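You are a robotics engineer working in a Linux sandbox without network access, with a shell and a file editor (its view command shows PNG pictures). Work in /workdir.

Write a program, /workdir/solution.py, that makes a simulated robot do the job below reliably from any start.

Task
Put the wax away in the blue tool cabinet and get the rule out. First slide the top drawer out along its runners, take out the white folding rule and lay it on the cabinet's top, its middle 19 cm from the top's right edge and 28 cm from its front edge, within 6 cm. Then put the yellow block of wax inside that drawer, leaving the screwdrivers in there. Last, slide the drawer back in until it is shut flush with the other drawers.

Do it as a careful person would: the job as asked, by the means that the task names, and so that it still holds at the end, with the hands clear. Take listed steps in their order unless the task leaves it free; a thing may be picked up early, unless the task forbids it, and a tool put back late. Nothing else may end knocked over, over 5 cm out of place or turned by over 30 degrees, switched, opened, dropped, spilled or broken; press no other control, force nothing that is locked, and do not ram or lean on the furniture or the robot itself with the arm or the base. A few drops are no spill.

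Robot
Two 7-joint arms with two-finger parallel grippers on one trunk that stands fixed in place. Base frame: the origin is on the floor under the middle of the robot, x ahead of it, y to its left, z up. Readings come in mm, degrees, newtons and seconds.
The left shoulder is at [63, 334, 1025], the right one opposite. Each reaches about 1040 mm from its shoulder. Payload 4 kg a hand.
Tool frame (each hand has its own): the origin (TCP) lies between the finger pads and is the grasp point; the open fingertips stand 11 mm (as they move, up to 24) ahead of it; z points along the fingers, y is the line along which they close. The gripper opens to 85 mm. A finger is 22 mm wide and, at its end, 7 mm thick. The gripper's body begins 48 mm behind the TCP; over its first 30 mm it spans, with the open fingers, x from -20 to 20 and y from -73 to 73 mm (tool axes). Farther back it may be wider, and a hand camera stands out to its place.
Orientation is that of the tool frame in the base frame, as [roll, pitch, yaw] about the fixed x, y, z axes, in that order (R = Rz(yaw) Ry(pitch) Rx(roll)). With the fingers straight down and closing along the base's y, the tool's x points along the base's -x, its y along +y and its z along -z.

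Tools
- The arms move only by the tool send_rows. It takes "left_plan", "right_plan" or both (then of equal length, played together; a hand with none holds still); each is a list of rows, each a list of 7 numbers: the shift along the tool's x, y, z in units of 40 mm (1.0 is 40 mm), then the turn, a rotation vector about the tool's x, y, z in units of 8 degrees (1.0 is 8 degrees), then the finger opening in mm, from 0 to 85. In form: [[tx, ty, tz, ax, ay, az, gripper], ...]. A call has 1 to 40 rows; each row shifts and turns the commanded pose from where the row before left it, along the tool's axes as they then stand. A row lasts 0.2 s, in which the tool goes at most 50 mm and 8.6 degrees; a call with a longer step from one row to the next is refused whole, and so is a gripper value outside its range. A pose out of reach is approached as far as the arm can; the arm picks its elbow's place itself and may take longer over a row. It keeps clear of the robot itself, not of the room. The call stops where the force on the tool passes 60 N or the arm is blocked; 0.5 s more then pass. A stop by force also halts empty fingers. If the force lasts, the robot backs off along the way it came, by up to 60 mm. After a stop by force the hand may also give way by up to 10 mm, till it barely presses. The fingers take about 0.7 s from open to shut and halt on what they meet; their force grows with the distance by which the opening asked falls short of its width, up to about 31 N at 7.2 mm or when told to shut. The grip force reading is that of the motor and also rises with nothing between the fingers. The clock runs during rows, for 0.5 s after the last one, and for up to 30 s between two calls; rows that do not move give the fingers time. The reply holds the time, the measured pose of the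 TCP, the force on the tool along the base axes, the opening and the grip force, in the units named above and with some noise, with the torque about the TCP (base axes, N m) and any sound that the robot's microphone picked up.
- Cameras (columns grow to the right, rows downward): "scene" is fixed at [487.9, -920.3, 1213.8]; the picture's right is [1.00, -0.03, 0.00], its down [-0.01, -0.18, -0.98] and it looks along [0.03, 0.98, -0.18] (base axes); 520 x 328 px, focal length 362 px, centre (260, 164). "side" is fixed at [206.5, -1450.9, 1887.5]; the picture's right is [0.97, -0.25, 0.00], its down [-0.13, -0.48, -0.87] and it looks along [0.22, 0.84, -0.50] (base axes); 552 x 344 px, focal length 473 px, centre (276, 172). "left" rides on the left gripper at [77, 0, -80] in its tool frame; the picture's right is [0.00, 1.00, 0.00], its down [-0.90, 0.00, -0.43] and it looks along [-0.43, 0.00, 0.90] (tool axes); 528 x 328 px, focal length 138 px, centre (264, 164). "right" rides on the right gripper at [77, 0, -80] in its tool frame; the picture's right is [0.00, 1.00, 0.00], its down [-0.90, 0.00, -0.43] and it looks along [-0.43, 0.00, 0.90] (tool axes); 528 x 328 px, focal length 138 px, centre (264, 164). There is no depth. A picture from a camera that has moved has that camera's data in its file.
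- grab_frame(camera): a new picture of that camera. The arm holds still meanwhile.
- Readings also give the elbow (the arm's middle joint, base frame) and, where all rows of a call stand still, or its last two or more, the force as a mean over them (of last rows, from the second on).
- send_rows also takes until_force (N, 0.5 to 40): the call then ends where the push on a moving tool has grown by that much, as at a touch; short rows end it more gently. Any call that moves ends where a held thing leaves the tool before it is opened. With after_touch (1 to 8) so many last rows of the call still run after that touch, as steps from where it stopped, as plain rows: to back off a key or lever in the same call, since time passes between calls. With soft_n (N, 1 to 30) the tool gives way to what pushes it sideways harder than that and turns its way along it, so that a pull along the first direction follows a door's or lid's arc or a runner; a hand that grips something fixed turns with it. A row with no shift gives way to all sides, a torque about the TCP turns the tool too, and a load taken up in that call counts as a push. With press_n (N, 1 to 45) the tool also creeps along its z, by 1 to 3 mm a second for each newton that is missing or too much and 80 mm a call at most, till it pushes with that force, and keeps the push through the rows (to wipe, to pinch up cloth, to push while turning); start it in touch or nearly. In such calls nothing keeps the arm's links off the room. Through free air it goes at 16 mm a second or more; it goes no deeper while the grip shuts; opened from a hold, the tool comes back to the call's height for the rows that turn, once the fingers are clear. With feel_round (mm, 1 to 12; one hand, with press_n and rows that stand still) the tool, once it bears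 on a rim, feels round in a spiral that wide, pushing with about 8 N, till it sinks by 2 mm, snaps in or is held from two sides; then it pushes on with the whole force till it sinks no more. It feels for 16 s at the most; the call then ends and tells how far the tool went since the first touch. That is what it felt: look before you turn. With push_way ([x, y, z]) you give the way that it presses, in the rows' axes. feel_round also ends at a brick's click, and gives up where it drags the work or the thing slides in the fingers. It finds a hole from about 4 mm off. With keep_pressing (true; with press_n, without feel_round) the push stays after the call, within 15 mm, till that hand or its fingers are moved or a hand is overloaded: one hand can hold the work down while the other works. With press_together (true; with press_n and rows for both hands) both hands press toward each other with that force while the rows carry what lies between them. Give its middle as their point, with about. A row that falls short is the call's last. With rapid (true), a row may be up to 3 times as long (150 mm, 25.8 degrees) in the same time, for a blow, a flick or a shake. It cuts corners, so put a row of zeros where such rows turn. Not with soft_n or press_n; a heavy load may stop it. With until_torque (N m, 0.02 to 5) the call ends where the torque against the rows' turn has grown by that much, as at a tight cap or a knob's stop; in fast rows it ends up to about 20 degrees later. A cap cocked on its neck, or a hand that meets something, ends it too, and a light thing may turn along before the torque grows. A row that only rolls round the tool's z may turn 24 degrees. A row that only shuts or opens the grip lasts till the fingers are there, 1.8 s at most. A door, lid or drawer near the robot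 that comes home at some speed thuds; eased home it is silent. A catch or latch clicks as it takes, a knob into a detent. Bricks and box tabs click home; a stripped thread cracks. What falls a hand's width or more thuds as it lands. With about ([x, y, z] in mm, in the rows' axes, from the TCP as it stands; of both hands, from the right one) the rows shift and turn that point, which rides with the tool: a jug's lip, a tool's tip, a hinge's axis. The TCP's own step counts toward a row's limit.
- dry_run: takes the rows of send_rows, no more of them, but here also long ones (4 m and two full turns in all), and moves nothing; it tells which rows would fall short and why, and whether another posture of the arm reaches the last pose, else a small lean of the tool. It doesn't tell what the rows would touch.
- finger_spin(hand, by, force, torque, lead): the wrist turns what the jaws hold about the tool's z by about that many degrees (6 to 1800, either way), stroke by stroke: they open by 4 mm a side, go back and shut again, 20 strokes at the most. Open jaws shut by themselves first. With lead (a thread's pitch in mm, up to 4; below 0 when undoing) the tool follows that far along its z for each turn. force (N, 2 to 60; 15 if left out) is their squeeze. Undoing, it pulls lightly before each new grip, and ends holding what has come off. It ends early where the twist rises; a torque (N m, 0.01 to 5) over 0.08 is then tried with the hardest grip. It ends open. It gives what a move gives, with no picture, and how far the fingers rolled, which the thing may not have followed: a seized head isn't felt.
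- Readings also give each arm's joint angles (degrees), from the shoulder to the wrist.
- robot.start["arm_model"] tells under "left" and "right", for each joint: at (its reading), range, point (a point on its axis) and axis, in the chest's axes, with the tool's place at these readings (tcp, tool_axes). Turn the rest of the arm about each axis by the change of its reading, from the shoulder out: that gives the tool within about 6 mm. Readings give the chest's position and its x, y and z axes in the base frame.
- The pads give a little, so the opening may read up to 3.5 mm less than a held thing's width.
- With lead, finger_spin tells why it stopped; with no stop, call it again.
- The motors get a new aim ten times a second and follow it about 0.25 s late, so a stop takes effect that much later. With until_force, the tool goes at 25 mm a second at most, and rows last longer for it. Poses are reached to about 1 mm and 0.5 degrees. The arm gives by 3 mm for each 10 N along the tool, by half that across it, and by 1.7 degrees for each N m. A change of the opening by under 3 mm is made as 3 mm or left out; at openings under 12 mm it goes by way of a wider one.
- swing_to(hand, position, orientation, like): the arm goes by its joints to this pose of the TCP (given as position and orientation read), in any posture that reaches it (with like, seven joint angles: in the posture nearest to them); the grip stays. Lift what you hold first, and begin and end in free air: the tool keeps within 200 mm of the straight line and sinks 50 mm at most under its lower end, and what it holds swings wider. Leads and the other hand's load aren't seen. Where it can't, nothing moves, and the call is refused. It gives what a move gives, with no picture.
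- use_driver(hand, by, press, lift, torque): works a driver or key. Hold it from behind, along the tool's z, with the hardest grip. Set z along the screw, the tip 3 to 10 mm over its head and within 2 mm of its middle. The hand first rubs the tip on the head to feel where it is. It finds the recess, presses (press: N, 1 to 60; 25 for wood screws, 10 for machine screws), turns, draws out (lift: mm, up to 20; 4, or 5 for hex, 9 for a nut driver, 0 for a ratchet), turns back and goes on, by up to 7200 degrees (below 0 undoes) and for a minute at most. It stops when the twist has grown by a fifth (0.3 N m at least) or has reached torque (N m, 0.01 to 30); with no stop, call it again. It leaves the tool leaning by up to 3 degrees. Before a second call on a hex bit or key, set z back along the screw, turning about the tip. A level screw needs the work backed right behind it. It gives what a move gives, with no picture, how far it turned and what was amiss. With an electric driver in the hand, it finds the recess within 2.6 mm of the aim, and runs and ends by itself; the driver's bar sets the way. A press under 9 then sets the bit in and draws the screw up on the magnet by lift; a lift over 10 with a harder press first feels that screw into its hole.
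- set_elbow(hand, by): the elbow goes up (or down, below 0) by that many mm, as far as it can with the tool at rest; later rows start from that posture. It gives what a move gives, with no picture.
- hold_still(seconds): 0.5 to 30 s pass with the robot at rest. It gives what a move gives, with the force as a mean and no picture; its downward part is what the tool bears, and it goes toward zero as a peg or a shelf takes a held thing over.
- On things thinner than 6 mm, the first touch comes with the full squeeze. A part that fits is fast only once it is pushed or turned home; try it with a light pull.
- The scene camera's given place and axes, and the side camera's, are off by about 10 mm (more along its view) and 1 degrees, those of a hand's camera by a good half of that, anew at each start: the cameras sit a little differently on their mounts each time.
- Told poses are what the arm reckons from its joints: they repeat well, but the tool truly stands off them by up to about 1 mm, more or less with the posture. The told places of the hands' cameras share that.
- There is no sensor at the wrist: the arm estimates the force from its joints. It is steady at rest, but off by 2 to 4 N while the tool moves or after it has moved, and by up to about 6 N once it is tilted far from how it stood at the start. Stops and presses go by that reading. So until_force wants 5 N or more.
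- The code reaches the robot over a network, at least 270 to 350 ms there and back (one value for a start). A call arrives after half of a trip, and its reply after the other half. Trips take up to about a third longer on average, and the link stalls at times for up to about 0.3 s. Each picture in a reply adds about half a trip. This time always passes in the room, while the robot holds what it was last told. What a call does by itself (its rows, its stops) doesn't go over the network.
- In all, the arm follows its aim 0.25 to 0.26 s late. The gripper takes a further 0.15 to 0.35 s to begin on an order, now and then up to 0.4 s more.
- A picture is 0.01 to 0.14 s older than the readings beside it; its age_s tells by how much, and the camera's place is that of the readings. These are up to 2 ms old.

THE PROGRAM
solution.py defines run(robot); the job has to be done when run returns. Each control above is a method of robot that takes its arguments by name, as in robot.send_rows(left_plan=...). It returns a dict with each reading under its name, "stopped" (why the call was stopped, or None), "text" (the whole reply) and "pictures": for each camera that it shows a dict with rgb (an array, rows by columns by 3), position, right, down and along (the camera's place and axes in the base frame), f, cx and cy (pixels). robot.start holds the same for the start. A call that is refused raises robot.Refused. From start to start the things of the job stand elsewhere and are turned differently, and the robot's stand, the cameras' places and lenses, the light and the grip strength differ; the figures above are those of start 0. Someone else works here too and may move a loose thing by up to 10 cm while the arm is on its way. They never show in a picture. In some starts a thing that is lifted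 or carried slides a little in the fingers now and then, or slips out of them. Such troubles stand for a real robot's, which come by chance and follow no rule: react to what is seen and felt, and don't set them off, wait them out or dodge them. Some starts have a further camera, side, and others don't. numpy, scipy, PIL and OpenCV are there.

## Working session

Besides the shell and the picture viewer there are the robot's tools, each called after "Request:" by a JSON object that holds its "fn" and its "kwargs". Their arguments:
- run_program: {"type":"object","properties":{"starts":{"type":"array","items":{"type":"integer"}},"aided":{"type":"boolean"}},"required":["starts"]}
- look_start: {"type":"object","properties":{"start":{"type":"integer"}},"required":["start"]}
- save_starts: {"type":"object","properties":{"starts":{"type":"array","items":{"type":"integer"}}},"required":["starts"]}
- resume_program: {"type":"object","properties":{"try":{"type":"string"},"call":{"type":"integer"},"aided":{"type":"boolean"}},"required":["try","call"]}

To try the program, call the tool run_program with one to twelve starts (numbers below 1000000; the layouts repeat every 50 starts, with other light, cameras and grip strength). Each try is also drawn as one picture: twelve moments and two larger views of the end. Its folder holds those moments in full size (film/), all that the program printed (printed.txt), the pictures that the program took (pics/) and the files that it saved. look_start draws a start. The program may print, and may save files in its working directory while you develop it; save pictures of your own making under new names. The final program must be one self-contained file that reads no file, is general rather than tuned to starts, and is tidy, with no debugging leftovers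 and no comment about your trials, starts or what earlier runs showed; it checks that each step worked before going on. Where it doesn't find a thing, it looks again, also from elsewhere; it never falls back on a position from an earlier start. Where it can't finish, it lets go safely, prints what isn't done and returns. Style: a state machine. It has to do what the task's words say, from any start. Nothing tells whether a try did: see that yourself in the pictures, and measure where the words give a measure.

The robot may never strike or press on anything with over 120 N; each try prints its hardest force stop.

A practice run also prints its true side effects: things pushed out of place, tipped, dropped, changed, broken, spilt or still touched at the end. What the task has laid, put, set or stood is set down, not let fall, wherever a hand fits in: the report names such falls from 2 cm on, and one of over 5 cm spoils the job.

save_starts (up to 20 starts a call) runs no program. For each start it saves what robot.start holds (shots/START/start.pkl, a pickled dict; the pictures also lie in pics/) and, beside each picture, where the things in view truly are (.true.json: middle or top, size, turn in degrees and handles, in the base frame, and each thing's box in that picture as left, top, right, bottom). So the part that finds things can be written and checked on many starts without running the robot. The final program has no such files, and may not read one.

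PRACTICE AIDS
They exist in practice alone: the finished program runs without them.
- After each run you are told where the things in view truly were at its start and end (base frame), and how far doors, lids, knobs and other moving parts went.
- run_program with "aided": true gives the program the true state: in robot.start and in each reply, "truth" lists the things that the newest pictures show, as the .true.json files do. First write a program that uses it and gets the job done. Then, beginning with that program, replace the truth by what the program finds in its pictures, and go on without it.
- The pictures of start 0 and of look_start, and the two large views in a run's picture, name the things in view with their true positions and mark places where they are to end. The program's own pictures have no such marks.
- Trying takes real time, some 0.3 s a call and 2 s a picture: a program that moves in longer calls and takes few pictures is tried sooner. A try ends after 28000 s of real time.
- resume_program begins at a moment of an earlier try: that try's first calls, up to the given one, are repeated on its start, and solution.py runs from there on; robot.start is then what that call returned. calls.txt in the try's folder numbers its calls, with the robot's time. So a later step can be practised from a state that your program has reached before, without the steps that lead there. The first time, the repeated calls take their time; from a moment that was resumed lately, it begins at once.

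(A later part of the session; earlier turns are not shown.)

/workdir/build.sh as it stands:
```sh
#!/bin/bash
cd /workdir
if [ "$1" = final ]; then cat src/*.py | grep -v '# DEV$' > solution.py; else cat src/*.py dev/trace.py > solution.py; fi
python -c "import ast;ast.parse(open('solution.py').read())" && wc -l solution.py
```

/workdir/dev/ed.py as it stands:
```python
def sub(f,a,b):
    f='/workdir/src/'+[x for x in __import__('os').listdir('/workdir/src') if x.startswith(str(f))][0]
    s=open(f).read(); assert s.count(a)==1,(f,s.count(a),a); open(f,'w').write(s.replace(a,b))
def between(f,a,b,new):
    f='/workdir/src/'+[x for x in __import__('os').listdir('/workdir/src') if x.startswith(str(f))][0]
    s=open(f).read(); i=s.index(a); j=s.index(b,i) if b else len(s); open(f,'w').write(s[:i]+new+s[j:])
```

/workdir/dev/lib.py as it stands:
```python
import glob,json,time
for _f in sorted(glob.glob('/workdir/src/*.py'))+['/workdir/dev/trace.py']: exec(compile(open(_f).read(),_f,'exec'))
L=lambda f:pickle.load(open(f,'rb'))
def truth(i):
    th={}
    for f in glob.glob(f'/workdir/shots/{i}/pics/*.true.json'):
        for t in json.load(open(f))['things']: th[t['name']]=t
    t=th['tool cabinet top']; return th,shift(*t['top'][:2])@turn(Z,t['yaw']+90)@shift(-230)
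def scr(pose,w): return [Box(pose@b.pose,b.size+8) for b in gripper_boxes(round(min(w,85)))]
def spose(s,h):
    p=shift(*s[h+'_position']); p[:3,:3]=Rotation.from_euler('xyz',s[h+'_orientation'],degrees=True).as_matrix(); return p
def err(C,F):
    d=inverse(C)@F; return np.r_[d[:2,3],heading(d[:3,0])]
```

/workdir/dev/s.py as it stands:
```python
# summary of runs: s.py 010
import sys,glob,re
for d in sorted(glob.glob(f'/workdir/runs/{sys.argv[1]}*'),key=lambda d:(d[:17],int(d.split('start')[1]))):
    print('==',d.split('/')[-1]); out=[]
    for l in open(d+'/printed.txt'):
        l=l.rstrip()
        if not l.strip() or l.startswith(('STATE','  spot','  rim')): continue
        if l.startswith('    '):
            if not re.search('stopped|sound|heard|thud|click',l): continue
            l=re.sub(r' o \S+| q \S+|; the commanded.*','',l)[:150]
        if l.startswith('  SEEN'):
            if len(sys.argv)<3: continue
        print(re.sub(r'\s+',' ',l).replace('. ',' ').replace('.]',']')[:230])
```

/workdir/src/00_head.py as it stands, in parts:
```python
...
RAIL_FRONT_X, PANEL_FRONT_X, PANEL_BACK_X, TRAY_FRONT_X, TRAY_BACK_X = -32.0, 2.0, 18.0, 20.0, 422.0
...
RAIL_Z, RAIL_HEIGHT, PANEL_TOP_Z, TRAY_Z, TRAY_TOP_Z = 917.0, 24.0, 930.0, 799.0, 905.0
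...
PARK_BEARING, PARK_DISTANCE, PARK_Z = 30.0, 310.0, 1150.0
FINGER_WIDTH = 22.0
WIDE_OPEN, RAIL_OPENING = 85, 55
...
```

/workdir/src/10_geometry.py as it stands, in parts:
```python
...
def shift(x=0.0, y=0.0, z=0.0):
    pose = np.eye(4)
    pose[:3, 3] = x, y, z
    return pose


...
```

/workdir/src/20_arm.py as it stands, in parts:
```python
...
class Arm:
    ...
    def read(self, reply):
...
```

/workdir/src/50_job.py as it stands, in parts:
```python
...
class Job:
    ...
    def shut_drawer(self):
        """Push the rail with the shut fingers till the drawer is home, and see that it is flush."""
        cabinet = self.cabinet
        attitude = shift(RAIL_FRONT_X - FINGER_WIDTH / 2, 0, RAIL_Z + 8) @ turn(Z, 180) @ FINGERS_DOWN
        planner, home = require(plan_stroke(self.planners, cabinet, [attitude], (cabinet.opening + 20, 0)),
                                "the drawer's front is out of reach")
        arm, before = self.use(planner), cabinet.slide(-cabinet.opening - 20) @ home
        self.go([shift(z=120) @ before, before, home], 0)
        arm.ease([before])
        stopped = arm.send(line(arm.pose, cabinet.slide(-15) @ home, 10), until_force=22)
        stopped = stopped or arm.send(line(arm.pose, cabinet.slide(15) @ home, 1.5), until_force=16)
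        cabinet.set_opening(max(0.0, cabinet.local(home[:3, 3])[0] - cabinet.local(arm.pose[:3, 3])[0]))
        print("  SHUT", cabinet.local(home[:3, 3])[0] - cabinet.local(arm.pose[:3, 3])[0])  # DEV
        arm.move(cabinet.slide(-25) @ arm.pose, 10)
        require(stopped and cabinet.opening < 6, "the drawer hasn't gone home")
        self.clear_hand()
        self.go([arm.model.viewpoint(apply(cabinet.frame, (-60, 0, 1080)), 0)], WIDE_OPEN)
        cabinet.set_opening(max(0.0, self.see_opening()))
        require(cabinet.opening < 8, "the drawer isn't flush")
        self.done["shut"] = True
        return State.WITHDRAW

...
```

```bash
cd /workdir && python dev/s.py 010 v
```

```text
== 010_start0
 FRAME [718.3 97.9] -0.18 true ([718.0, 100.0, 960.0], 0.0)
 SEEN #6 wax [ 73 25 971] yaw 81 m0.96 err [ 1 -2 0] -1 clutter 407 0
 OPENING 96.0 97.09921357140928
 SEEN #8 rule [-172 -151 816] yaw 55 m0.92 err [-0 -3 0] -0 clutter 407 64
 PLAN l c4/g4 o61 r457 l(-38,-14) roll-70 aside0
 SEEN #9 rule [-171 -147 816] yaw 54 m0.99 err [1 1 0] -1 clutter 407 64
 SEEN #10 rule [-171 -146 816] yaw 54 m0.90 err [1 2 0] -1 clutter 407 64
 PLAN l c2/g4 o61 r798 l(-21,-34) roll-32 aside0
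 152.5 l set_down<<module> 765,-46,994 F -2,-3,2 w 16.7 stopped in row 19 (left hand): the force on the tool changed by as much as was asked
 SEEN #11 rule [ 281 -153 977] yaw 120 m0.93 err [-1 -0 0] -0 clutter 407 64
 SEEN #12 rule [ 281 -153 977] yaw 120 m0.97 err [-1 -0 0] -0 wax [ 73 27 971] yaw 82 m0.96 err [0 1 0] -0 clutter 374 64
 PLAN l c2/g1 o76 r541 l(-10,-2) roll-77 aside0
 SEEN #13 wax [ 72 28 971] yaw 82 m0.98 err [-0 1 0] -0 clutter 374 63
 SEEN #14 wax [ 72 27 971] yaw 82 m0.97 err [-0 1 0] -0 clutter 374 63
 PLAN l c0/g1 o76 r434 l(-9,-3) roll-71 aside0
 193.1 l ease<set_down 344,1,891 F -1,0,0 w 0.0 stopped in row 17 (left hand): the held thing left the tool
SET_DOWN: stopped in row 17 (left hand): the held thing left the tool; the commanded pose is now the measured one
 SEEN #15 wax [-146 -99 810] yaw 60 m0.97 err [1 1 0] -0 clutter 374 135
 SEEN #16 rule [ 282 -153 977] yaw 120 m0.98 err [-1 -1 0] -0 clutter 374 135
 PLAN l c0/g0 o76 r434 l(0,-0) roll109 aside0
 SEEN #17 wax [-145 -102 810] yaw 59 m0.97 err [ 2 -2 0] -1 clutter 374 133
 SEEN #18 wax [-145 -101 810] yaw 59 m0.94 err [ 2 -1 0] -1 clutter 374 133
 PLAN l c0/g0 o76 r435 l(0,-0) roll109 aside0
 257.0 l set_down<<module> 343,-1,829 F -2,0,2 w 31.9 stopped in row 18 (left hand): the force on the tool changed by as much as was asked
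 SEEN #19 wax [-144 -101 810] yaw 60 m0.96 err [ 2 -2 0] -0 clutter 374 131
 SEEN #20 rule [ 282 -154 977] yaw 120 m0.99 err [-0 -1 0] -0 wax [-144 -104 810] yaw 63 m0.74 err [ 2 -5 0] 3 clutter 373 131
 307.6 l shut_drawer<<module> 444,38,925 F -4,1,1 w 0.0 heard: click stopped in row 17 (left hand): the force on the tool changed by as much as was
 SHUT 1.2089628312998002
 OPENING 2.0 1.2089628312998002
The job is done.
== 010_start1
 FRAME [719.1 97.9] 0.12 true ([718.0, 100.0, 960.0], 0.0)
 SEEN #6 wax [ 37 -70 971] yaw 117 m0.95 err [ 2 -1 0] -0 clutter 369 0
 OPENING 97.0 97.89977113738013
 SEEN #8 rule [-167 -145 816] yaw 133 m0.94 err [1 1 0] 0 wax [ 36 -70 971] yaw 117 m0.90 err [ 2 -1 0] -0 clutter 369 85
 PLAN r c4/g4 o61 r385 l(40,-2) roll88 aside0
 SEEN #9 rule [-163 -149 816] yaw 133 m0.94 err [ 5 -3 0] 0 clutter 369 186
 SEEN #10 rule [-165 -150 816] yaw 133 m0.80 err [ 3 -4 0] -0 clutter 369 186
 PLAN r c2/g4 o61 r756 l(25,-31) roll39 aside0
 159.9 r set_down<<module> 766,-58,990 F -2,-3,1 w 16.8 stopped in row 19 (right hand): the force on the tool changed by as much as was asked
 SEEN #11 rule [ 281 -149 977] yaw 60 m0.90 err [-0 -3 0] -1 wax [ 40 -70 971] yaw 117 m0.79 err [ 5 -1 0] -0 clutter 369 186
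 PLAN l c25/g19 o76 r558 l(-15,-3) roll-30 aside24
 SEEN #12 wax [ 36 -69 971] yaw 116 m0.95 err [1 0 0] -1 clutter 360 186
 SEEN #13 wax [ 37 -69 971] yaw 117 m0.96 err [2 0 0] -0 clutter 360 186
 PLAN l c3/g19 o76 r436 l(-8,-6) roll-56 aside0
 214.4 l set_down<<module> 344,-1,835 F -1,-1,1 w 33.9 stopped in row 17 (left hand): the force on the tool changed by as much as was asked
 SEEN #14 wax [-143 -99 810] yaw 75 m0.98 err [ 2 -0 0] -1 clutter 360 182
 SEEN #15 rule [ 283 -145 977] yaw 61 m0.98 err [1 1 0] -0 wax [-170 -102 810] yaw 80 m0.66 err [-26 -3 0] 4 clutter 323 182
 261.9 l shut_drawer<<module> 442,37,925 F -3,2,0 w 0.0 heard: click stopped in row 14 (left hand): the force on the tool changed by as much as was
 SHUT 3.9907763967724463
 OPENING 3.0 3.9907763967724463
The job is done.
== 010_start2
 FRAME [719.4 149.5] 0.23 true ([718.0, 150.0, 960.0], 0.0)
 SEEN #6 wax [229 19 971] yaw 99 m0.97 err [ 0 -0 0] 1 clutter 383 0
 OPENING 97.0 97.29963776125271
 SEEN #8 rule [-161 -152 816] yaw 120 m0.91 err [ 2 -1 0] 0 clutter 383 54
 PLAN r c3/g3 o61 r420 l(28,-10) roll70 aside0
 SEEN #9 rule [-162 -150 816] yaw 120 m0.98 err [1 1 0] 0 clutter 383 213
 SEEN #10 rule [-160 -153 816] yaw 120 m0.95 err [ 3 -2 0] 0 clutter 383 213
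 PLAN r c3/g3 o61 r777 l(3,-30) roll5 aside0
 148.9 r set_down 760,-2,1039 F -1,0,-1 w 0.0 stopped in row 20 (right hand): the held thing left the tool
SET_DOWN: stopped in row 20 (right hand): the held thing left the tool; the commanded pose is now the measured one
 SEEN #11 rule [ 227 -135 977] yaw 41 m0.89 err [-1 -1 0] 0 wax [230 17 971] yaw 97 m0.90 err [ 1 -2 0] -1 clutter 383 213
 PLAN r c3/g3 o61 r735 l(7,-29) roll14 aside0
 SEEN #12 rule [ 227 -135 977] yaw 41 m0.97 err [-1 -1 0] 0 wax [229 18 971] yaw 98 m0.91 err [ 1 -1 0] -0 clutter 383 213
 SEEN #13 rule [ 226 -135 977] yaw 41 m0.98 err [-2 -1 0] -0 wax [229 17 971] yaw 99 m0.91 err [ 0 -1 0] 1 clutter 383 213
 PLAN r c1/g3 o61 r777 l(3,-30) roll5 aside0
 172.9 r set_down 765,-4,1039 F 0,1,0 w 0.0 stopped in row 3 (right hand): the held thing left the tool
SET_DOWN: stopped in row 3 (right hand): the held thing left the tool; the commanded pose is now the measured one
 SEEN #14 rule [ 244 -136 977] yaw 32 m0.83 err [-2 -1 0] 1 wax [230 17 971] yaw 97 m0.89 err [ 1 -2 0] -1 clutter 383 213
 PLAN r c3/g3 o61 r751 l(2,-30) roll5 aside0
 SEEN #15 rule [ 244 -135 977] yaw 31 m0.98 err [-2 -1 0] 0 wax [230 17 971] yaw 97 m0.92 err [ 1 -1 0] -1 clutter 383 213
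 SEEN #16 rule [ 244 -135 977] yaw 31 m0.98 err [-2 -1 0] 0 wax [230 17 971] yaw 97 m0.90 err [ 1 -1 0] -1 clutter 383 213
 PLAN r c0/g3 o61 r777 l(3,-30) roll5 aside0
 202.9 r set_down<<module> 765,-2,990 F 0,2,-1 w 16.7 stopped in row 19 (right hand): the force on the tool changed by as much as was asked
 SEEN #17 rule [ 280 -150 977] yaw 30 m0.99 err [-2 -0 0] -0 wax [230 17 971] yaw 97 m0.89 err [ 2 -2 0] -1 clutter 383 213
 PLAN l c11/g2 o76 r678 l(-19,-7) roll-69 aside0
 SEEN #18 rule [ 280 -150 977] yaw 30 m0.80 err [-2 -0 0] -0 wax [230 18 971] yaw 98 m0.97 err [ 1 -1 0] -0 clutter 380 213
 SEEN #19 rule [ 280 -149 977] yaw 29 m0.81 err [-3 1 0] -1 wax [230 18 971] yaw 98 m0.97 err [ 1 -1 0] -0 clutter 370 213
 PLAN l c0/g2 o76 r399 l(-19,-5) roll-76 aside0
 257.8 l set_down<<module> 346,51,830 F 1,0,1 w 32.1 stopped in row 18 (left hand): the force on the tool changed by as much as was asked
 SEEN #20 wax [-146 -99 810] yaw 60 m0.99 err [ 0 -0 0] 0 clutter 370 211
 SEEN #21 rule [ 280 -148 977] yaw 30 m0.94 err [-2 2 0] -0 wax [-144 -100 810] yaw 64 m0.96 err [ 2 -1 0] 4 clutter 305 211
 309.3 l shut_drawer<<module> 443,29,924 F -1,1,-1 w 0.0 heard: click stopped in row 15 (left hand): the force on the tool changed by as much as wa
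 SHUT 3.823560524033951
 OPENING 5.0 3.823560524033951
The job is done.
== 010_start3
 FRAME [719.1 200.6] 0.18 true ([718.0, 200.0, 960.0], 0.0)
 SEEN #6 wax [ 92 -179 971] yaw 104 m0.92 err [ 1 -3 0] 0 clutter 406 0
 OPENING 98.0 98.39887571543414
 SEEN #8 rule [-171 -86 816] yaw 85 m0.91 err [-0 -0 0] -0 wax [ 91 -175 971] yaw 106 m0.87 err [-1 1 0] 2 clutter 406 99
 PLAN l c6/g3 o61 r341 l(24,17) roll126 aside0
 SEEN #9 rule [-171 -84 816] yaw 85 m0.99 err [-0 2 0] -0 wax [ 93 -176 971] yaw 106 m0.86 err [ 2 -0 0] 2 clutter 406 199
 SEEN #10 rule [-171 -87 816] yaw 85 m0.96 err [-1 -1 0] 0 clutter 406 199
 PLAN l c13/g3 o61 r757 l(-4,-30) roll-8 aside0
 165.2 l set_down<<module> 764,53,992 F 0,1,1 w 16.8 stopped in row 19 (left hand): the force on the tool changed by as much as was asked
 SEEN #11 rule [ 281 -148 977] yaw 150 m0.97 err [-0 4 0] -0 clutter 406 199
 SEEN #12 rule [ 283 -149 977] yaw 150 m0.99 err [2 2 0] 0 clutter 385 199
 SEEN #13 clutter 385 188
 SEEN #14 rule [ 282 -151 977] yaw 150 m0.98 err [1 1 0] -0 wax [ 90 -175 971] yaw 106 m0.76 err [-1 1 0] 2 clutter 380 188
 PLAN r c1/g1 o76 r629 l(9,-3) roll72 aside0
 SEEN #15 rule [ 283 -151 977] yaw 150 m0.97 err [1 1 0] -0 wax [ 92 -175 971] yaw 104 m0.97 err [1 1 0] 0 clutter 365 188
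 SEEN #16 rule [ 283 -151 977] yaw 150 m0.98 err [2 1 0] -0 wax [ 92 -175 971] yaw 104 m0.97 err [1 1 0] 0 clutter 365 188
 PLAN r c0/g1 o76 r514 l(9,-4) roll64 aside0
 230.9 r set_down<<module> 345,98,827 F 0,0,1 w 32.0 stopped in row 18 (right hand): the force on the tool changed by as much as was asked
 SEEN #17 rule [ 280 -158 977] yaw 146 m0.66 err [-1 -6 0] -4 wax [-144 -100 810] yaw 120 m0.97 err [0 1 0] 0 clutter 365 160
 270.1 r shut_drawer<<module> 443,110,924 F 0,1,0 w 0.0 heard: click stopped in row 15 (right hand): the force on the tool changed by as much as wa
 SHUT 3.6349069359239365
 OPENING -1.0 3.6349069359239365
The job is done.
```

View /workdir/runs/010_start1/film.png

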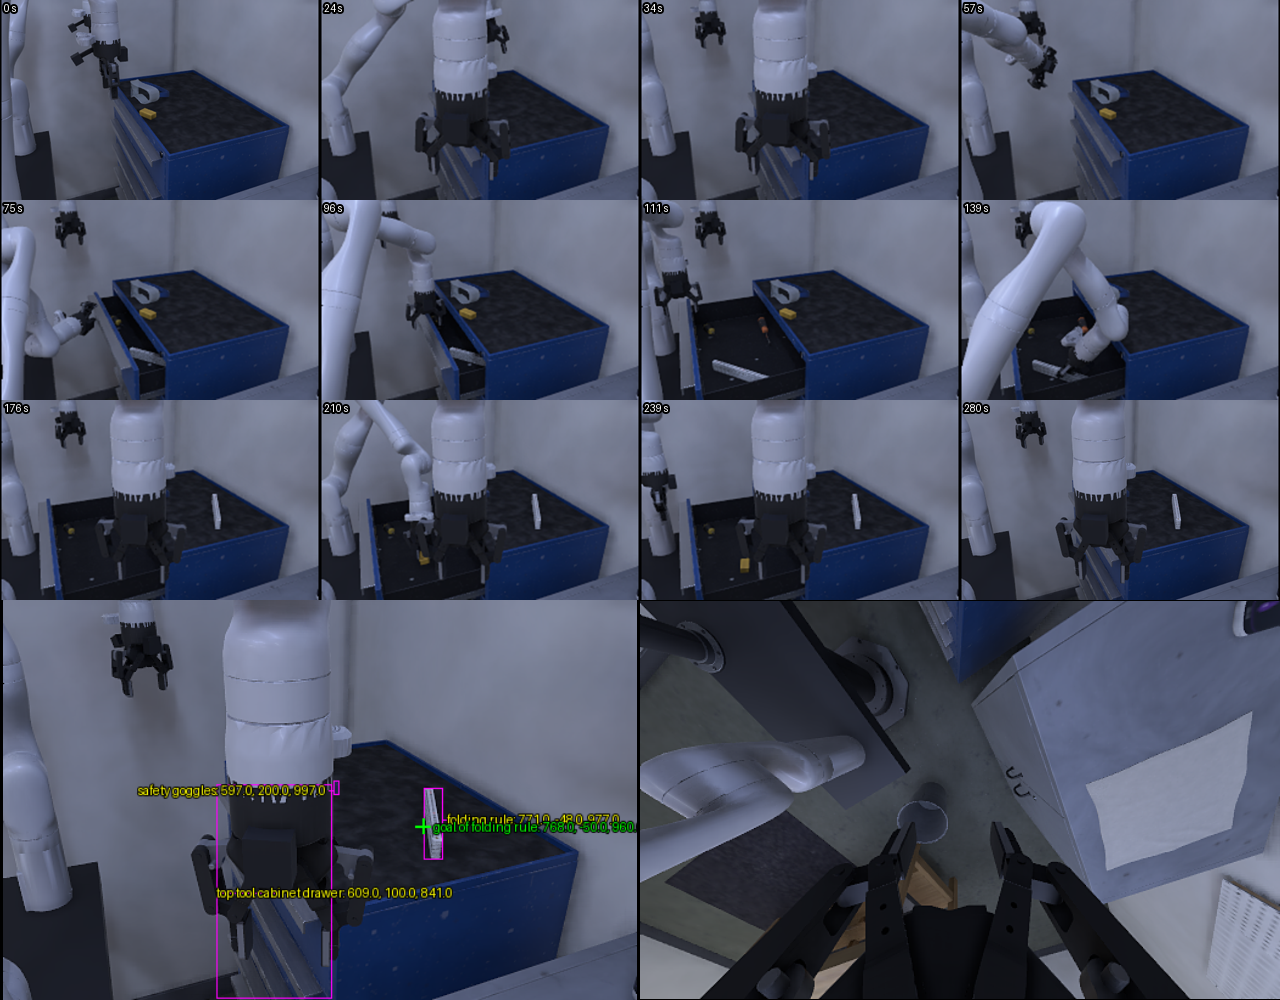

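```bash
cd /workdir && python - <<'E'
exec(open('dev/ed.py').read())
sub(50,'shift(RAIL_FRONT_X - FINGER_WIDTH / 2, 0, RAIL_Z + 8)','shift(RAIL_FRONT_X - FINGER_LINK_WIDTH / 2, 0, RAIL_Z + 8)')
sub('00','FINGER_WIDTH = 22.0','FINGER_WIDTH, FINGER_LINK_WIDTH = 22.0, 27.0')
E
./build.sh
```

```text
1440 solution.py
```

Request:
{"fn": "run_program", "kwargs": {"starts": [4,5,6,7,13,21,22,27], "aided": true}}

```text
start 4: the program ran to its end; ended at 269 s after 55 calls; force stops 0; side effects: none; picture: runs/011_start4/film.png
truly, at the start (base frame, mm): top tool cabinet drawer middle [537.0, -324.0, 841.0], slid to 0.0 (shut 0.0, open 375.0); tool cabinet top top [614.0, -402.0, 960.0], turned -135.0 degrees; beeswax block middle [497.0, -313.0, 971.0], turned 124.0 degrees; safety goggles middle [761.0, -228.0, 997.0], turned -120.0 degrees
truly, at the end (base frame, mm): top tool cabinet drawer middle [432.0, -220.0, 841.0], slid to 148.3 (shut 0.0, open 375.0); tool cabinet top top [614.0, -402.0, 960.0], turned -135.0 degrees; beeswax block middle [497.0, -313.0, 971.0], turned 124.0 degrees
truly, parts that move: top tool cabinet drawer slides from 0 (shut) to 375 (open) mm: 0 at the start, 0 to 148.3 on the way, 148.3 at the end; second tool cabinet drawer slides from 0 (shut) to 375 (open) mm: 0 at the start, 0 to 0 on the way, 0 at the end; third tool cabinet drawer slides from 0 (shut) to 375 (open) mm: 0 at the start, 0 to 0 on the way, 0 at the end

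start 5: the program ran to its end; ended at 314 s after 92 calls; force stops 0; side effects: none; picture: runs/011_start5/film.png
truly, at the start (base frame, mm): top tool cabinet drawer middle [609.0, 200.0, 841.0], slid to 0.0 (shut 0.0, open 375.0); tool cabinet top top [718.0, 200.0, 960.0], turned -90.0 degrees; beeswax block middle [555.0, 153.0, 971.0], turned -134.0 degrees; safety goggles middle [699.0, 355.0, 997.0], turned -75.0 degrees
truly, at the end (base frame, mm): top tool cabinet drawer middle [609.0, 200.0, 841.0], slid to -0.0 (shut 0.0, open 375.0); folding rule middle [772.0, 43.0, 977.0], turned -60.0 degrees; tool cabinet top top [718.0, 200.0, 960.0], turned -90.0 degrees; beeswax block middle [652.0, 97.0, 810.0], turned -150.0 degrees; safety goggles middle [699.0, 355.0, 997.0], turned -75.0 degrees
truly, parts that move: top tool cabinet drawer slides from 0 (shut) to 375 (open) mm: 0 at the start, 0 to 311.6 on the way, -0 at the end; second tool cabinet drawer slides from 0 (shut) to 375 (open) mm: 0 at the start, 0 to 0 on the way, 0 at the end; third tool cabinet drawer slides from 0 (shut) to 375 (open) mm: 0 at the start, 0 to 0 on the way, 0 at the end

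start 6: the program ran to its end; ended at 257 s after 79 calls; force stops 0; side effects: none; picture: runs/011_start6/film.png
truly, at the start (base frame, mm): top tool cabinet drawer middle [609.0, 100.0, 841.0], slid to 0.0 (shut 0.0, open 375.0); tool cabinet top top [718.0, 100.0, 960.0], turned -90.0 degrees; beeswax block middle [596.0, -116.0, 971.0], turned -129.0 degrees
truly, at the end (base frame, mm): top tool cabinet drawer middle [609.0, 100.0, 841.0], slid to -0.0 (shut 0.0, open 375.0); folding rule middle [769.0, -48.0, 977.0], turned 60.0 degrees; tool cabinet top top [718.0, 100.0, 960.0], turned -90.0 degrees; beeswax block middle [653.0, -1.0, 810.0], turned -105.0 degrees
truly, parts that move: top tool cabinet drawer slides from 0 (shut) to 375 (open) mm: 0 at the start, 0 to 308.9 on the way, -0 at the end; second tool cabinet drawer slides from 0 (shut) to 375 (open) mm: 0 at the start, 0 to 0 on the way, 0 at the end; third tool cabinet drawer slides from 0 (shut) to 375 (open) mm: 0 at the start, 0 to 0 on the way, 0 at the end

start 7: the program ran to its end; ended at 323 s after 98 calls; force stops 0; side effects: none; picture: runs/011_start7/film.png
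truly, at the start (base frame, mm): top tool cabinet drawer middle [659.0, 100.0, 841.0], slid to 0.0 (shut 0.0, open 375.0); tool cabinet top top [768.0, 100.0, 960.0], turned -90.0 degrees; beeswax block middle [601.0, -100.0, 971.0], turned 28.0 degrees; safety goggles middle [648.0, 200.0, 997.0], turned -75.0 degrees
truly, at the end (base frame, mm): top tool cabinet drawer middle [659.0, 100.0, 841.0], slid to -0.0 (shut 0.0, open 375.0); folding rule middle [820.0, -54.0, 977.0], turned 135.0 degrees; tool cabinet top top [768.0, 100.0, 960.0], turned -90.0 degrees; beeswax block middle [705.0, -1.0, 810.0], turned 45.0 degrees; safety goggles middle [648.0, 200.0, 997.0], turned -75.0 degrees
truly, parts that move: top tool cabinet drawer slides from 0 (shut) to 375 (open) mm: 0 at the start, 0 to 313.7 on the way, -0 at the end; second tool cabinet drawer slides from 0 (shut) to 375 (open) mm: 0 at the start, 0 to 0 on the way, 0 at the end; third tool cabinet drawer slides from 0 (shut) to 375 (open) mm: 0 at the start, 0 to 0 on the way, 0 at the end

start 13: the program ran to its end; ended at 319 s after 94 calls; force stops 0; side effects: none; picture: runs/011_start13/film.png
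truly, at the start (base frame, mm): top tool cabinet drawer middle [609.0, 100.0, 841.0], slid to 0.0 (shut 0.0, open 375.0); tool cabinet top top [718.0, 100.0, 960.0], turned -90.0 degrees; beeswax block middle [564.0, -191.0, 971.0], turned -110.0 degrees; safety goggles middle [699.0, 291.0, 997.0], turned -75.0 degrees
truly, at the end (base frame, mm): top tool cabinet drawer middle [609.0, 100.0, 841.0], slid to -0.0 (shut 0.0, open 375.0); folding rule middle [768.0, -51.0, 977.0], turned 15.0 degrees; tool cabinet top top [718.0, 100.0, 960.0], turned -90.0 degrees; beeswax block middle [655.0, -1.0, 810.0], turned -75.0 degrees; safety goggles middle [699.0, 291.0, 997.0], turned -75.0 degrees
truly, parts that move: top tool cabinet drawer slides from 0 (shut) to 375 (open) mm: 0 at the start, 0 to 313.8 on the way, -0 at the end; second tool cabinet drawer slides from 0 (shut) to 375 (open) mm: 0 at the start, 0 to 0 on the way, 0 at the end; third tool cabinet drawer slides from 0 (shut) to 375 (open) mm: 0 at the start, 0 to 0 on the way, 0 at the end

start 21: the program ran to its end; ended at 359 s after 109 calls; force stops 0; side effects: none; picture: runs/011_start21/film.png
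truly, at the start (base frame, mm): top tool cabinet drawer middle [709.0, 150.0, 841.0], slid to 0.0 (shut 0.0, open 375.0); tool cabinet top top [818.0, 150.0, 960.0], turned -90.0 degrees; beeswax block middle [704.0, -121.0, 971.0], turned -153.0 degrees; safety goggles middle [799.0, 349.0, 997.0], turned -75.0 degrees
truly, at the end (base frame, mm): top tool cabinet drawer middle [709.0, 150.0, 841.0], slid to -0.0 (shut 0.0, open 375.0); folding rule middle [869.0, -1.0, 977.0], turned -165.0 degrees; tool cabinet top top [818.0, 150.0, 960.0], turned -90.0 degrees; beeswax block middle [755.0, 49.0, 810.0], turned -135.0 degrees
truly, parts that move: top tool cabinet drawer slides from 0 (shut) to 375 (open) mm: 0 at the start, 0 to 317.5 on the way, -0 at the end; second tool cabinet drawer slides from 0 (shut) to 375 (open) mm: 0 at the start, 0 to 0 on the way, 0 at the end; third tool cabinet drawer slides from 0 (shut) to 375 (open) mm: 0 at the start, 0 to 0 on the way, 0 at the end

start 22: the program ran to its end; ended at 355 s after 103 calls; force stops 0; side effects: none; picture: runs/011_start22/film.png
truly, at the start (base frame, mm): top tool cabinet drawer middle [709.0, 150.0, 841.0], slid to 0.0 (shut 0.0, open 375.0); tool cabinet top top [818.0, 150.0, 960.0], turned -90.0 degrees; beeswax block middle [647.0, -7.0, 971.0], turned 177.0 degrees
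truly, at the end (base frame, mm): top tool cabinet drawer middle [709.0, 150.0, 841.0], slid to -0.0 (shut 0.0, open 375.0); folding rule middle [867.0, 1.0, 977.0], turned -30.0 degrees; tool cabinet top top [818.0, 150.0, 960.0], turned -90.0 degrees; beeswax block middle [753.0, 50.0, 810.0], turned -165.0 degrees
truly, parts that move: top tool cabinet drawer slides from 0 (shut) to 375 (open) mm: 0 at the start, 0 to 311.2 on the way, -0 at the end; second tool cabinet drawer slides from 0 (shut) to 375 (open) mm: 0 at the start, 0 to 0 on the way, 0 at the end; third tool cabinet drawer slides from 0 (shut) to 375 (open) mm: 0 at the start, 0 to 0 on the way, 0 at the end

start 27: the program ran to its end; ended at 295 s after 87 calls; force stops 0; side effects: none; picture: runs/011_start27/film.png
truly, at the start (base frame, mm): top tool cabinet drawer middle [607.0, -324.0, 841.0], slid to 0.0 (shut 0.0, open 375.0); tool cabinet top top [685.0, -402.0, 960.0], turned -135.0 degrees; beeswax block middle [753.0, -443.0, 971.0], turned 30.0 degrees; safety goggles middle [818.0, -241.0, 997.0], turned -120.0 degrees
truly, at the end (base frame, mm): top tool cabinet drawer middle [607.0, -324.0, 841.0], slid to -0.0 (shut 0.0, open 375.0); folding rule middle [613.0, -542.0, 977.0], turned 120.0 degrees; tool cabinet top top [685.0, -402.0, 960.0], turned -135.0 degrees; beeswax block middle [566.0, -431.0, 810.0], turned 120.0 degrees
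truly, parts that move: top tool cabinet drawer slides from 0 (shut) to 375 (open) mm: 0 at the start, 0 to 311.7 on the way, -0 at the end; second tool cabinet drawer slides from 0 (shut) to 375 (open) mm: 0 at the start, 0 to 0 on the way, 0 at the end; third tool cabinet drawer slides from 0 (shut) to 375 (open) mm: 0 at the start, 0 to 0 on the way, 0 at the end
```

```bash
cd /workdir && sed -i "s/if not re.search('stopped|sound|heard|thud|click',l): continue/if not re.search('stopped|sound|heard|thud|click',l) or re.search('(set_down|shut_drawer)<<mod.*as was asked',l): continue/" dev/s.py && python dev/s.py 011 | uniq -c | cut -c6-
```

```text
 1 == 011_start4
 1  FRAME [ 613.3 -402.4] -45.19 true ([614.0, -402.0, 960.0], -45.0)
 1  OPENING 99.0 98.49965715477464
14 PICK_UP: no hand can get at the rule
 1 Not done: the rule isn't in its place on the top; the wax isn't in the drawer; the drawer hasn't been shut.
 1 == 011_start5
 1  FRAME [716.7 199.4] 0.34 true ([718.0, 200.0, 960.0], 0.0)
 1  OPENING 97.0 99.19887881020702
 1  PLAN l c7/g3 o61 r430 l(-28,11) roll-112 aside16
 1 PICK_UP: the rule lies elsewhere now
 1  PLAN l c8/g3 o61 r427 l(-28,11) roll-112 aside16
 1 PICK_UP: the rule lies elsewhere now
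 1  PLAN l c8/g3 o61 r427 l(-28,11) roll-112 aside16
 1  PLAN l c6/g3 o61 r756 l(-19,-24) roll-38 aside0
 1  PLAN l c2/g1 o76 r525 l(-9,4) roll-114 aside0
 1  PLAN l c0/g1 o76 r366 l(-9,3) roll-110 aside0
 1  SHUT -0.6441953436611243
 1  OPENING 4.0 0.0
 1 The job is done.
 1 == 011_start6
 1  FRAME [719.3 99.9] -0.0 true ([718.0, 100.0, 960.0], 0.0)
 1  OPENING 96.0 97.999999737868
 1  PLAN r c17/g3 o61 r374 l(20,-22) roll42 aside0
 1  PLAN r c10/g3 o61 r758 l(19,-23) roll39 aside0
 1  PLAN r c0/g0 o76 r579 l(-0,-0) roll23 aside0
 1  PLAN r c0/g0 o76 r435 l(-0,-0) roll26 aside0
 1  SHUT 0.937161037141891
 1  OPENING -1.0 0.937161037141891
 1 The job is done.
 1 == 011_start7
 1  FRAME [767.3 99.2] 0.12 true ([768.0, 100.0, 960.0], 0.0)
 1  OPENING 96.0 97.9995609133336
 1  PLAN l c4/g4 o61 r474 l(-37,-15) roll-68 aside0
 1  PLAN l c4/g4 o61 r840 l(-13,-38) roll-18 aside0
 1  PLAN r c0/g0 o76 r589 l(-0,-0) roll5 aside0
 1  PLAN r c0/g0 o76 r467 l(-0,-0) roll0 aside0
 1  200.3 r ease<set_down 392,-1,1010 F 1,1,0 w 0.0 heard: thud stopped in row 4 (right hand): the held thing left the tool
 1 SET_DOWN: stopped in row 4 (right hand): the held thing left the tool; the commanded pose is now the measured one
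 1  PLAN r c0/g0 o76 r466 l(-0,0) roll-0 aside0
 1  PLAN r c0/g0 o76 r467 l(-0,-0) roll0 aside0
 1  SHUT -1.2933984768266669
 1  OPENING -1.0 0.0
 1 The job is done.
 1 == 011_start13
 1  FRAME [718 97.7] -0.06 true ([718.0, 100.0, 960.0], 0.0)
 1  OPENING 97.0 98.69994648278674
 1  PLAN l c11/g3 o61 r375 l(-24,18) roll-128 aside8
 1 PICK_UP: the rule isn't seen where it was
 1  PLAN r c11/g2 o61 r469 l(-15,-13) roll-50 aside8
 1  PLAN r c18/g2 o61 r756 l(-2,-20) roll-7 aside0
 1  PLAN r c40/g0 o76 r522 l(0,0) roll-117 aside0
 1  PLAN r c0/g0 o76 r432 l(0,0) roll-124 aside0
 1  SHUT -0.5265311795246248
 1  OPENING -1.0 0.0
 1 The job is done.
 1 == 011_start21
 1  FRAME [815.3 147.8] -0.13 true ([818.0, 150.0, 960.0], 0.0)
 1  OPENING 95.0 97.99930846198794
 1  PLAN r c4/g4 o61 r537 l(40,-6) roll82 aside0
 1  PLAN r c21/g4 o61 r861 l(-5,-40) roll-7 aside0
 1  PLAN r c13/g13 o52 r675 l(1,-10) roll8 aside0
 1  PLAN r c1/g13 o52 r533 l(3,-10) roll15 aside0
 1  194.1 r ease<set_down 438,47,987 F 0,0,2 w 0.0 heard: thud stopped in row 7 (right hand): the held thing left the tool
 1 SET_DOWN: stopped in row 7 (right hand): the held thing left the tool; the commanded pose is now the measured one
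 1  PLAN r c0/g0 o76 r535 l(-0,-0) roll14 aside0
 1 PICK_UP: the fingers have missed the wax
 1  PLAN r c12/g12 o85 r497 l(30,3) roll96 aside0
 1  PLAN r c0/g12 o85 r535 l(30,0) roll90 aside0
 1  SHUT -3.6056188135752336
 1  OPENING -1.0 0.0
 1 The job is done.
 1 == 011_start22
 1  FRAME [820.2 149.8] 0.07 true ([818.0, 150.0, 960.0], 0.0)
 1  OPENING 99.0 97.69993012837824
 1  PLAN l c10/g4 o61 r512 l(-40,3) roll-95 aside16
 1 PICK_UP: the rule lies elsewhere now
 1  PLAN l c15/g4 o61 r515 l(-40,3) roll-95 aside16
 1  PLAN l c18/g4 o61 r867 l(-5,-40) roll-8 aside0
 1  PLAN r c2/g1 o76 r671 l(-5,-8) roll-32 aside0
 1  PLAN r c0/g1 o76 r538 l(-5,-9) roll-30 aside0
 1  SHUT 1.5327309296977774
 1  OPENING 2.0 1.5327309296977774
 1 The job is done.
 1 == 011_start27
 1  FRAME [ 683.6 -402.9] -44.5 true ([685.0, -402.0, 960.0], -45.0)
 1  OPENING 97.0 98.49686494781622
 1  PLAN r c18/g10 o61 r220 l(5,19) roll-14 aside0
 1  PLAN r c6/g10 o61 r591 l(-12,-16) roll141 aside0
 1  PLAN r c2/g2 o76 r700 l(12,-16) roll36 aside0
 1 PICK_UP: the wax isn't seen where it was
 1  PLAN r c3/g3 o76 r701 l(25,-16) roll57 aside0
 1  PLAN r c3/g3 o76 r310 l(30,5) roll99 aside0
 1  SHUT -0.35428691827962666
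 1  OPENING -1.0 0.0
 1 The job is done.
```

```bash
cd /workdir && for s in 5 13 22 27 21; do echo == $s; grep -E "SEEN|^PICK_UP|grip<pick" runs/011_start$s/printed.txt | grep -B3 -A1 "^PICK_UP" | cut -c1-170; done; head -50 runs/011_start4/printed.txt | cut -c1-170
```

```text
== 5
  SEEN #8 rule [-175. -212.  816.] yaw 15 m0.92  err [ 0. -1.  0.] 0 wax [ 67. -44. 971.] yaw 43 m0.85  err [-1.  1.  0.] -3 clutter 430 87
  SEEN #9 rule [-177. -210.  816.] yaw 15 m0.97  err [-2.  1.  0.] -0 clutter 430 101
  SEEN #10 rule [-230. -224.  816.] yaw 15 m0.92  err [-55. -13.   0.] 0 clutter 430 101
PICK_UP: the rule lies elsewhere now
  SEEN #11 rule [-177. -210.  816.] yaw 15 m1.00  err [-2.  1.  0.] -0 clutter 430 98
  SEEN #12 rule [-178. -210.  816.] yaw 15 m0.97  err [-3.  1.  0.] -0 clutter 430 99
  SEEN #13 rule [-225. -221.  816.] yaw 15 m0.92  err [-50. -11.   0.] 0 clutter 430 99
PICK_UP: the rule lies elsewhere now
  SEEN #14 rule [-177. -210.  816.] yaw 15 m0.98  err [-2.  1.  0.] 0 clutter 430 99
== 13
  SEEN #8 rule [-170.  -35.  816.] yaw 7 m0.96  err [ 1. -2.  0.] -0 wax [  77. -292.  971.] yaw 77 m0.84  err [ 1. -3.  0.] 7 clutter 443 63
  SEEN #9 rule [-169.  -33.  816.] yaw 7 m0.95  err [ 2. -0.  0.] -0 clutter 443 67
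  SEEN #10 clutter 443 67
PICK_UP: the rule isn't seen where it was
  SEEN #11 rule [-169.  -34.  816.] yaw 7 m0.97  err [ 1. -1.  0.] 0 clutter 443 63
== 22
  SEEN #8 rule [-196. -207.  816.] yaw 37 m0.90  err [-2.  1.  0.] -1 wax [  53. -156.  971.] yaw 179 m0.82  err [-4.  0.  0.] 2 clutter 296 49
  SEEN #9 rule [-195. -210.  816.] yaw 37 m0.99  err [-1. -2.  0.] -1 clutter 296 49
  SEEN #10 rule [-223. -233.  816.] yaw 38 m0.97  err [-28. -25.   0.] -0 clutter 296 49
PICK_UP: the rule lies elsewhere now
  SEEN #11 rule [-194. -209.  816.] yaw 37 m0.96  err [ 0. -1.  0.] -1 clutter 296 49
== 27
    145.7 r grip<pick_up 260,-242,830 o 180,20,8 F -1,-1,2 w 17.1 q 4,28,-20,128,6,46,-19
  SEEN #11 rule [ 278. -149.  977.] yaw 120 m0.83  err [ 0. -1.  0.] 0 wax [309.  20. 971.] yaw 26 m0.91  err [ 0. -1.  0.] -4 clutter 369 80
  SEEN #12 clutter 287 80
PICK_UP: the wax isn't seen where it was
  SEEN #13 clutter 285 80
== 21
  SEEN #18 wax [-147. -100.  810.] yaw 59 m0.97  err [-2. -2.  0.] -1 clutter 372 183
  SEEN #19 wax [-147. -100.  810.] yaw 60 m0.96  err [-2. -2.  0.] -0 clutter 372 183
    225.8 r grip<pick_up 437,49,827 o -180,0,60 F 0,1,2 w 0.0 q 55,44,18,86,-16,53,27
PICK_UP: the fingers have missed the wax
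  SEEN #20 wax [-237.  -74.  810.] yaw 59 m0.98  err [-3. -2.  0.] 0 clutter 372 183
    0.0 l __init__<__init__ 374,-38,1138 o -180,0,-180 F 0,0,0 w 85.1 q 53,24,6,59,-3,97,133
    0.0 r __init__<__init__ 397,-463,1138 o 180,0,-180 F 0,0,0 w 85.1 q 16,7,45,84,-5,91,-152
STATE SURVEY
  spot score 1.1953211
    5.4 l park<survey 328,484,1150 o 180,0,-60 F -1,-1,1 w 85.1 q 10,-2,39,89,1,93,89
    8.1 r park<survey 328,-485,1150 o -180,0,-120 F -1,1,0 w 85.1 q 13,-2,42,89,2,92,-91
    15.3 l travel<survey 604,-200,1170 o -154,24,-174 F 2,-2,-1 w 85.1 q 48,42,11,33,-10,71,138
    17.1 l move<settle 602,-203,1170 o -154,24,-174 F 2,-1,-1 w 85.1 q 48,42,11,33,-9,71,138
    20.2 l travel<survey 517,-277,1170 o -147,-11,-126 F 3,-2,0 w 85.1 q 58,42,18,33,-15,71,75
    24.0 l travel<survey 556,-246,1170 o 180,-35,-50 F 0,-4,-2 w 85.1 q 58,42,29,34,-25,72,9
    31.2 l park<survey 326,483,1150 o -180,0,-60 F 2,-1,1 w 85.1 q 14,-3,42,90,2,92,88
    32.9 r travel<survey 458,-424,1170 o 180,0,-148 F 0,-1,1 w 85.1 q 15,15,41,69,-10,100,-125
    36.7 r travel<survey 578,-360,1170 o -175,-2,-73 F 0,-2,0 w 85.1 q 10,27,27,50,-13,100,-62
    40.2 r travel<survey 481,-356,1170 o -180,0,-3 F 0,0,0 w 85.1 q 5,15,13,66,-4,99,4
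  rim fit [-3.  -1.6 -1.2  0.3 -5.5 11.8  0.2 -0.1  0.7 -1.  -3.3  2.3  0.3 -0.3  0.8] 696 0.5083890410176366
  FRAME [ 613.3 -402.4] -45.19 true ([614.0, -402.0, 960.0], -45.0)
  SEEN #6 wax [ 84. -20. 971.] yaw 123 m0.98  err [-1.  0.  0.] -1 clutter 302 0
STATE CRACK_DRAWER
    47.7 r park<use 328,-485,1151 o 180,0,60 F 0,-1,0 w 85.1 q -14,-1,16,88,1,93,89
    53.9 l travel<flip_wrist 181,-201,1120 o -127,-6,-163 F 3,-2,-1 w 85.1 q 61,3,-17,114,4,11,79
    56.9 l swing<flip_wrist 187,-226,1100 o -110,-6,-165 F 2,-4,-1 w 85.1 q 77,10,1,129,2,-29,82
    58.7 l travel<crack_drawer 213,-340,1036 o -99,-5,-165 F 3,-2,-1 w 85.1 q 79,36,0,119,-3,-56,86
    61.2 l move<crack_drawer 212,-340,918 o -99,-5,-165 F 2,-3,-2 w 55.1 q 79,53,1,119,-3,-74,85
    64.6 l ease<crack_drawer 255,-381,916 o -99,-5,-165 F 3,-2,-2 w 55.1 q 75,55,2,109,2,-66,83
    66.5 l grip<crack_drawer 255,-381,920 o -98,-5,-165 F 3,-1,0 w 27.4 q 75,55,2,109,2,-66,83
    69.1 l move<pull_to 186,-312,919 o -98,-4,-165 F 6,-8,-2 w 26.6 q 82,53,0,125,-7,-80,86
    71.1 l grip<clear_hand 184,-311,918 o -99,-4,-165 F 2,-4,-2 w 57.7 q 82,53,0,125,-7,-79,86
    79.0 l ease<clear_hand 159,-285,1048 o -99,-4,-165 F 2,-2,-3 w 57.7 q 85,30,-2,130,-12,-62,91
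    80.5 l travel<flip_wrist 151,-233,1101 o -110,-10,-168 F 2,-3,-3 w 57.7 q 73,10,-8,128,-1,-28,82
    83.6 l swing<flip_wrist 147,-208,1120 o -127,-8,-165 F 2,-3,-2 w 57.7 q 80,2,-1,114,-2,11,82
STATE DRAW_OUT
    90.2 l park<use 327,485,1152 o -180,0,-60 F 0,-2,0 w 57.7 q 21,-3,48,89,2,93,88
    93.8 l swing<park 328,485,1151 o -180,0,-60 F 0,-1,3 w 57.7 q 0,-2,30,89,1,92,89
    97.5 r go<draw_out 378,-165,1061 o -180,0,45 F 1,-1,1 w 85.1 q 18,8,-10,96,1,77,16
    99.3 r move<settle 376,-164,1060 o -180,0,44 F -1,-2,1 w 85.1 q 19,7,-10,96,1,77,16
  OPENING 99.0 98.49965715477464
    101.9 r draw_out 377,-164,970 o -180,0,45 F 0,-1,2 w 85.1 q 19,12,-10,108,2,60,15
    104.8 r ease<draw_out 377,-164,920 o -180,0,45 F -2,1,-1 w 85.1 q 19,16,-10,113,4,51,14
    107.0 r grip<draw_out 377,-164,920 o 180,-1,45 F -2,1,0 w 53.3 q 19,16,-10,114,3,50,14
    108.9 r move<pull_to 341,-128,920 o 180,0,45 F 2,-4,0 w 53.3 q 26,15,-12,116,4,49,4
    110.7 r grip<clear_hand 341,-128,920 o 179,0,45 F -2,-2,1 w 82.9 q 26,15,-12,116,5,49,4
    115.9 r ease<clear_hand 341,-128,1020 o 179,0,45 F -1,-1,0 w 82.9 q 25,7,-12,104,2,68,7
    117.4 r go<visit 335,-211,1100 o -180,0,23 F 0,2,1 w 82.9 q 17,-2,-5,98,0,83,1
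STATE TAKE_STOCK
  SEEN #8 rule [-24. -26. 816.] yaw 45 m0.87  err [-5.  1.  0.] -1 wax [ 83. -21. 971.] yaw 122 m0.92  err [-3. -0.  0.] -2 clutter 302 13
STATE PICK_UP
PICK_UP: no hand can get at the rule
STATE RECOVER
STATE TAKE_STOCK
  SEEN #9 rule [-25. -26. 816.] yaw 44 m0.84  err [-6.  1.  0.] -2 wax [ 83. -22. 971.] yaw 122 m0.91  err [-3. -0.  0.] -2 clutter 302 13
```

```bash
cd /workdir && python dev/dbg.py wax runs/011_start27/shot_12* runs/010_start1/shot_15* && cp view/z.png view/z1.png && python dev/dbg.py rule runs/011_start5/shot_10* runs/011_start13/shot_10* && python -c "
import cv2,numpy as np; cv2.imwrite('view/z.png',np.vstack([cv2.imread('view/z.png'),cv2.imread('view/z1.png')]))"
```

```text
runs/011_start27/shot_12_right.pkl False [(np.float64(0.55), [347.0, -37.0, 971.0], (60, 32, 22), 22), (np.float64(0.48), [342.0, -22.0, 990.0], (32, 22, 60), 60), (np.float64(0.45), [348.0, -36.0, 971.0], (60, 32, 22), 22)]
runs/010_start1/shot_15_left.pkl True [(np.float64(0.66), [-170.0, -102.0, 810.0], (60, 32, 22), 22), (np.float64(0.66), [-170.0, -102.0, 810.0], (60, 32, 22), 22), (np.float64(0.66), [-170.0, -102.0, 810.0], (60, 32, 22), 22)]
runs/011_start5/shot_10_left.pkl True [(np.float64(0.92), [-230.0, -224.0, 816.0], (235, 17, 34), 34), (np.float64(0.85), [-234.0, -224.0, 816.0], (235, 17, 34), 34), (np.float64(0.74), [-166.0, -209.0, 816.0], (235, 17, 34), 2)]
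runs/011_start13/shot_10_left.pkl False []
```

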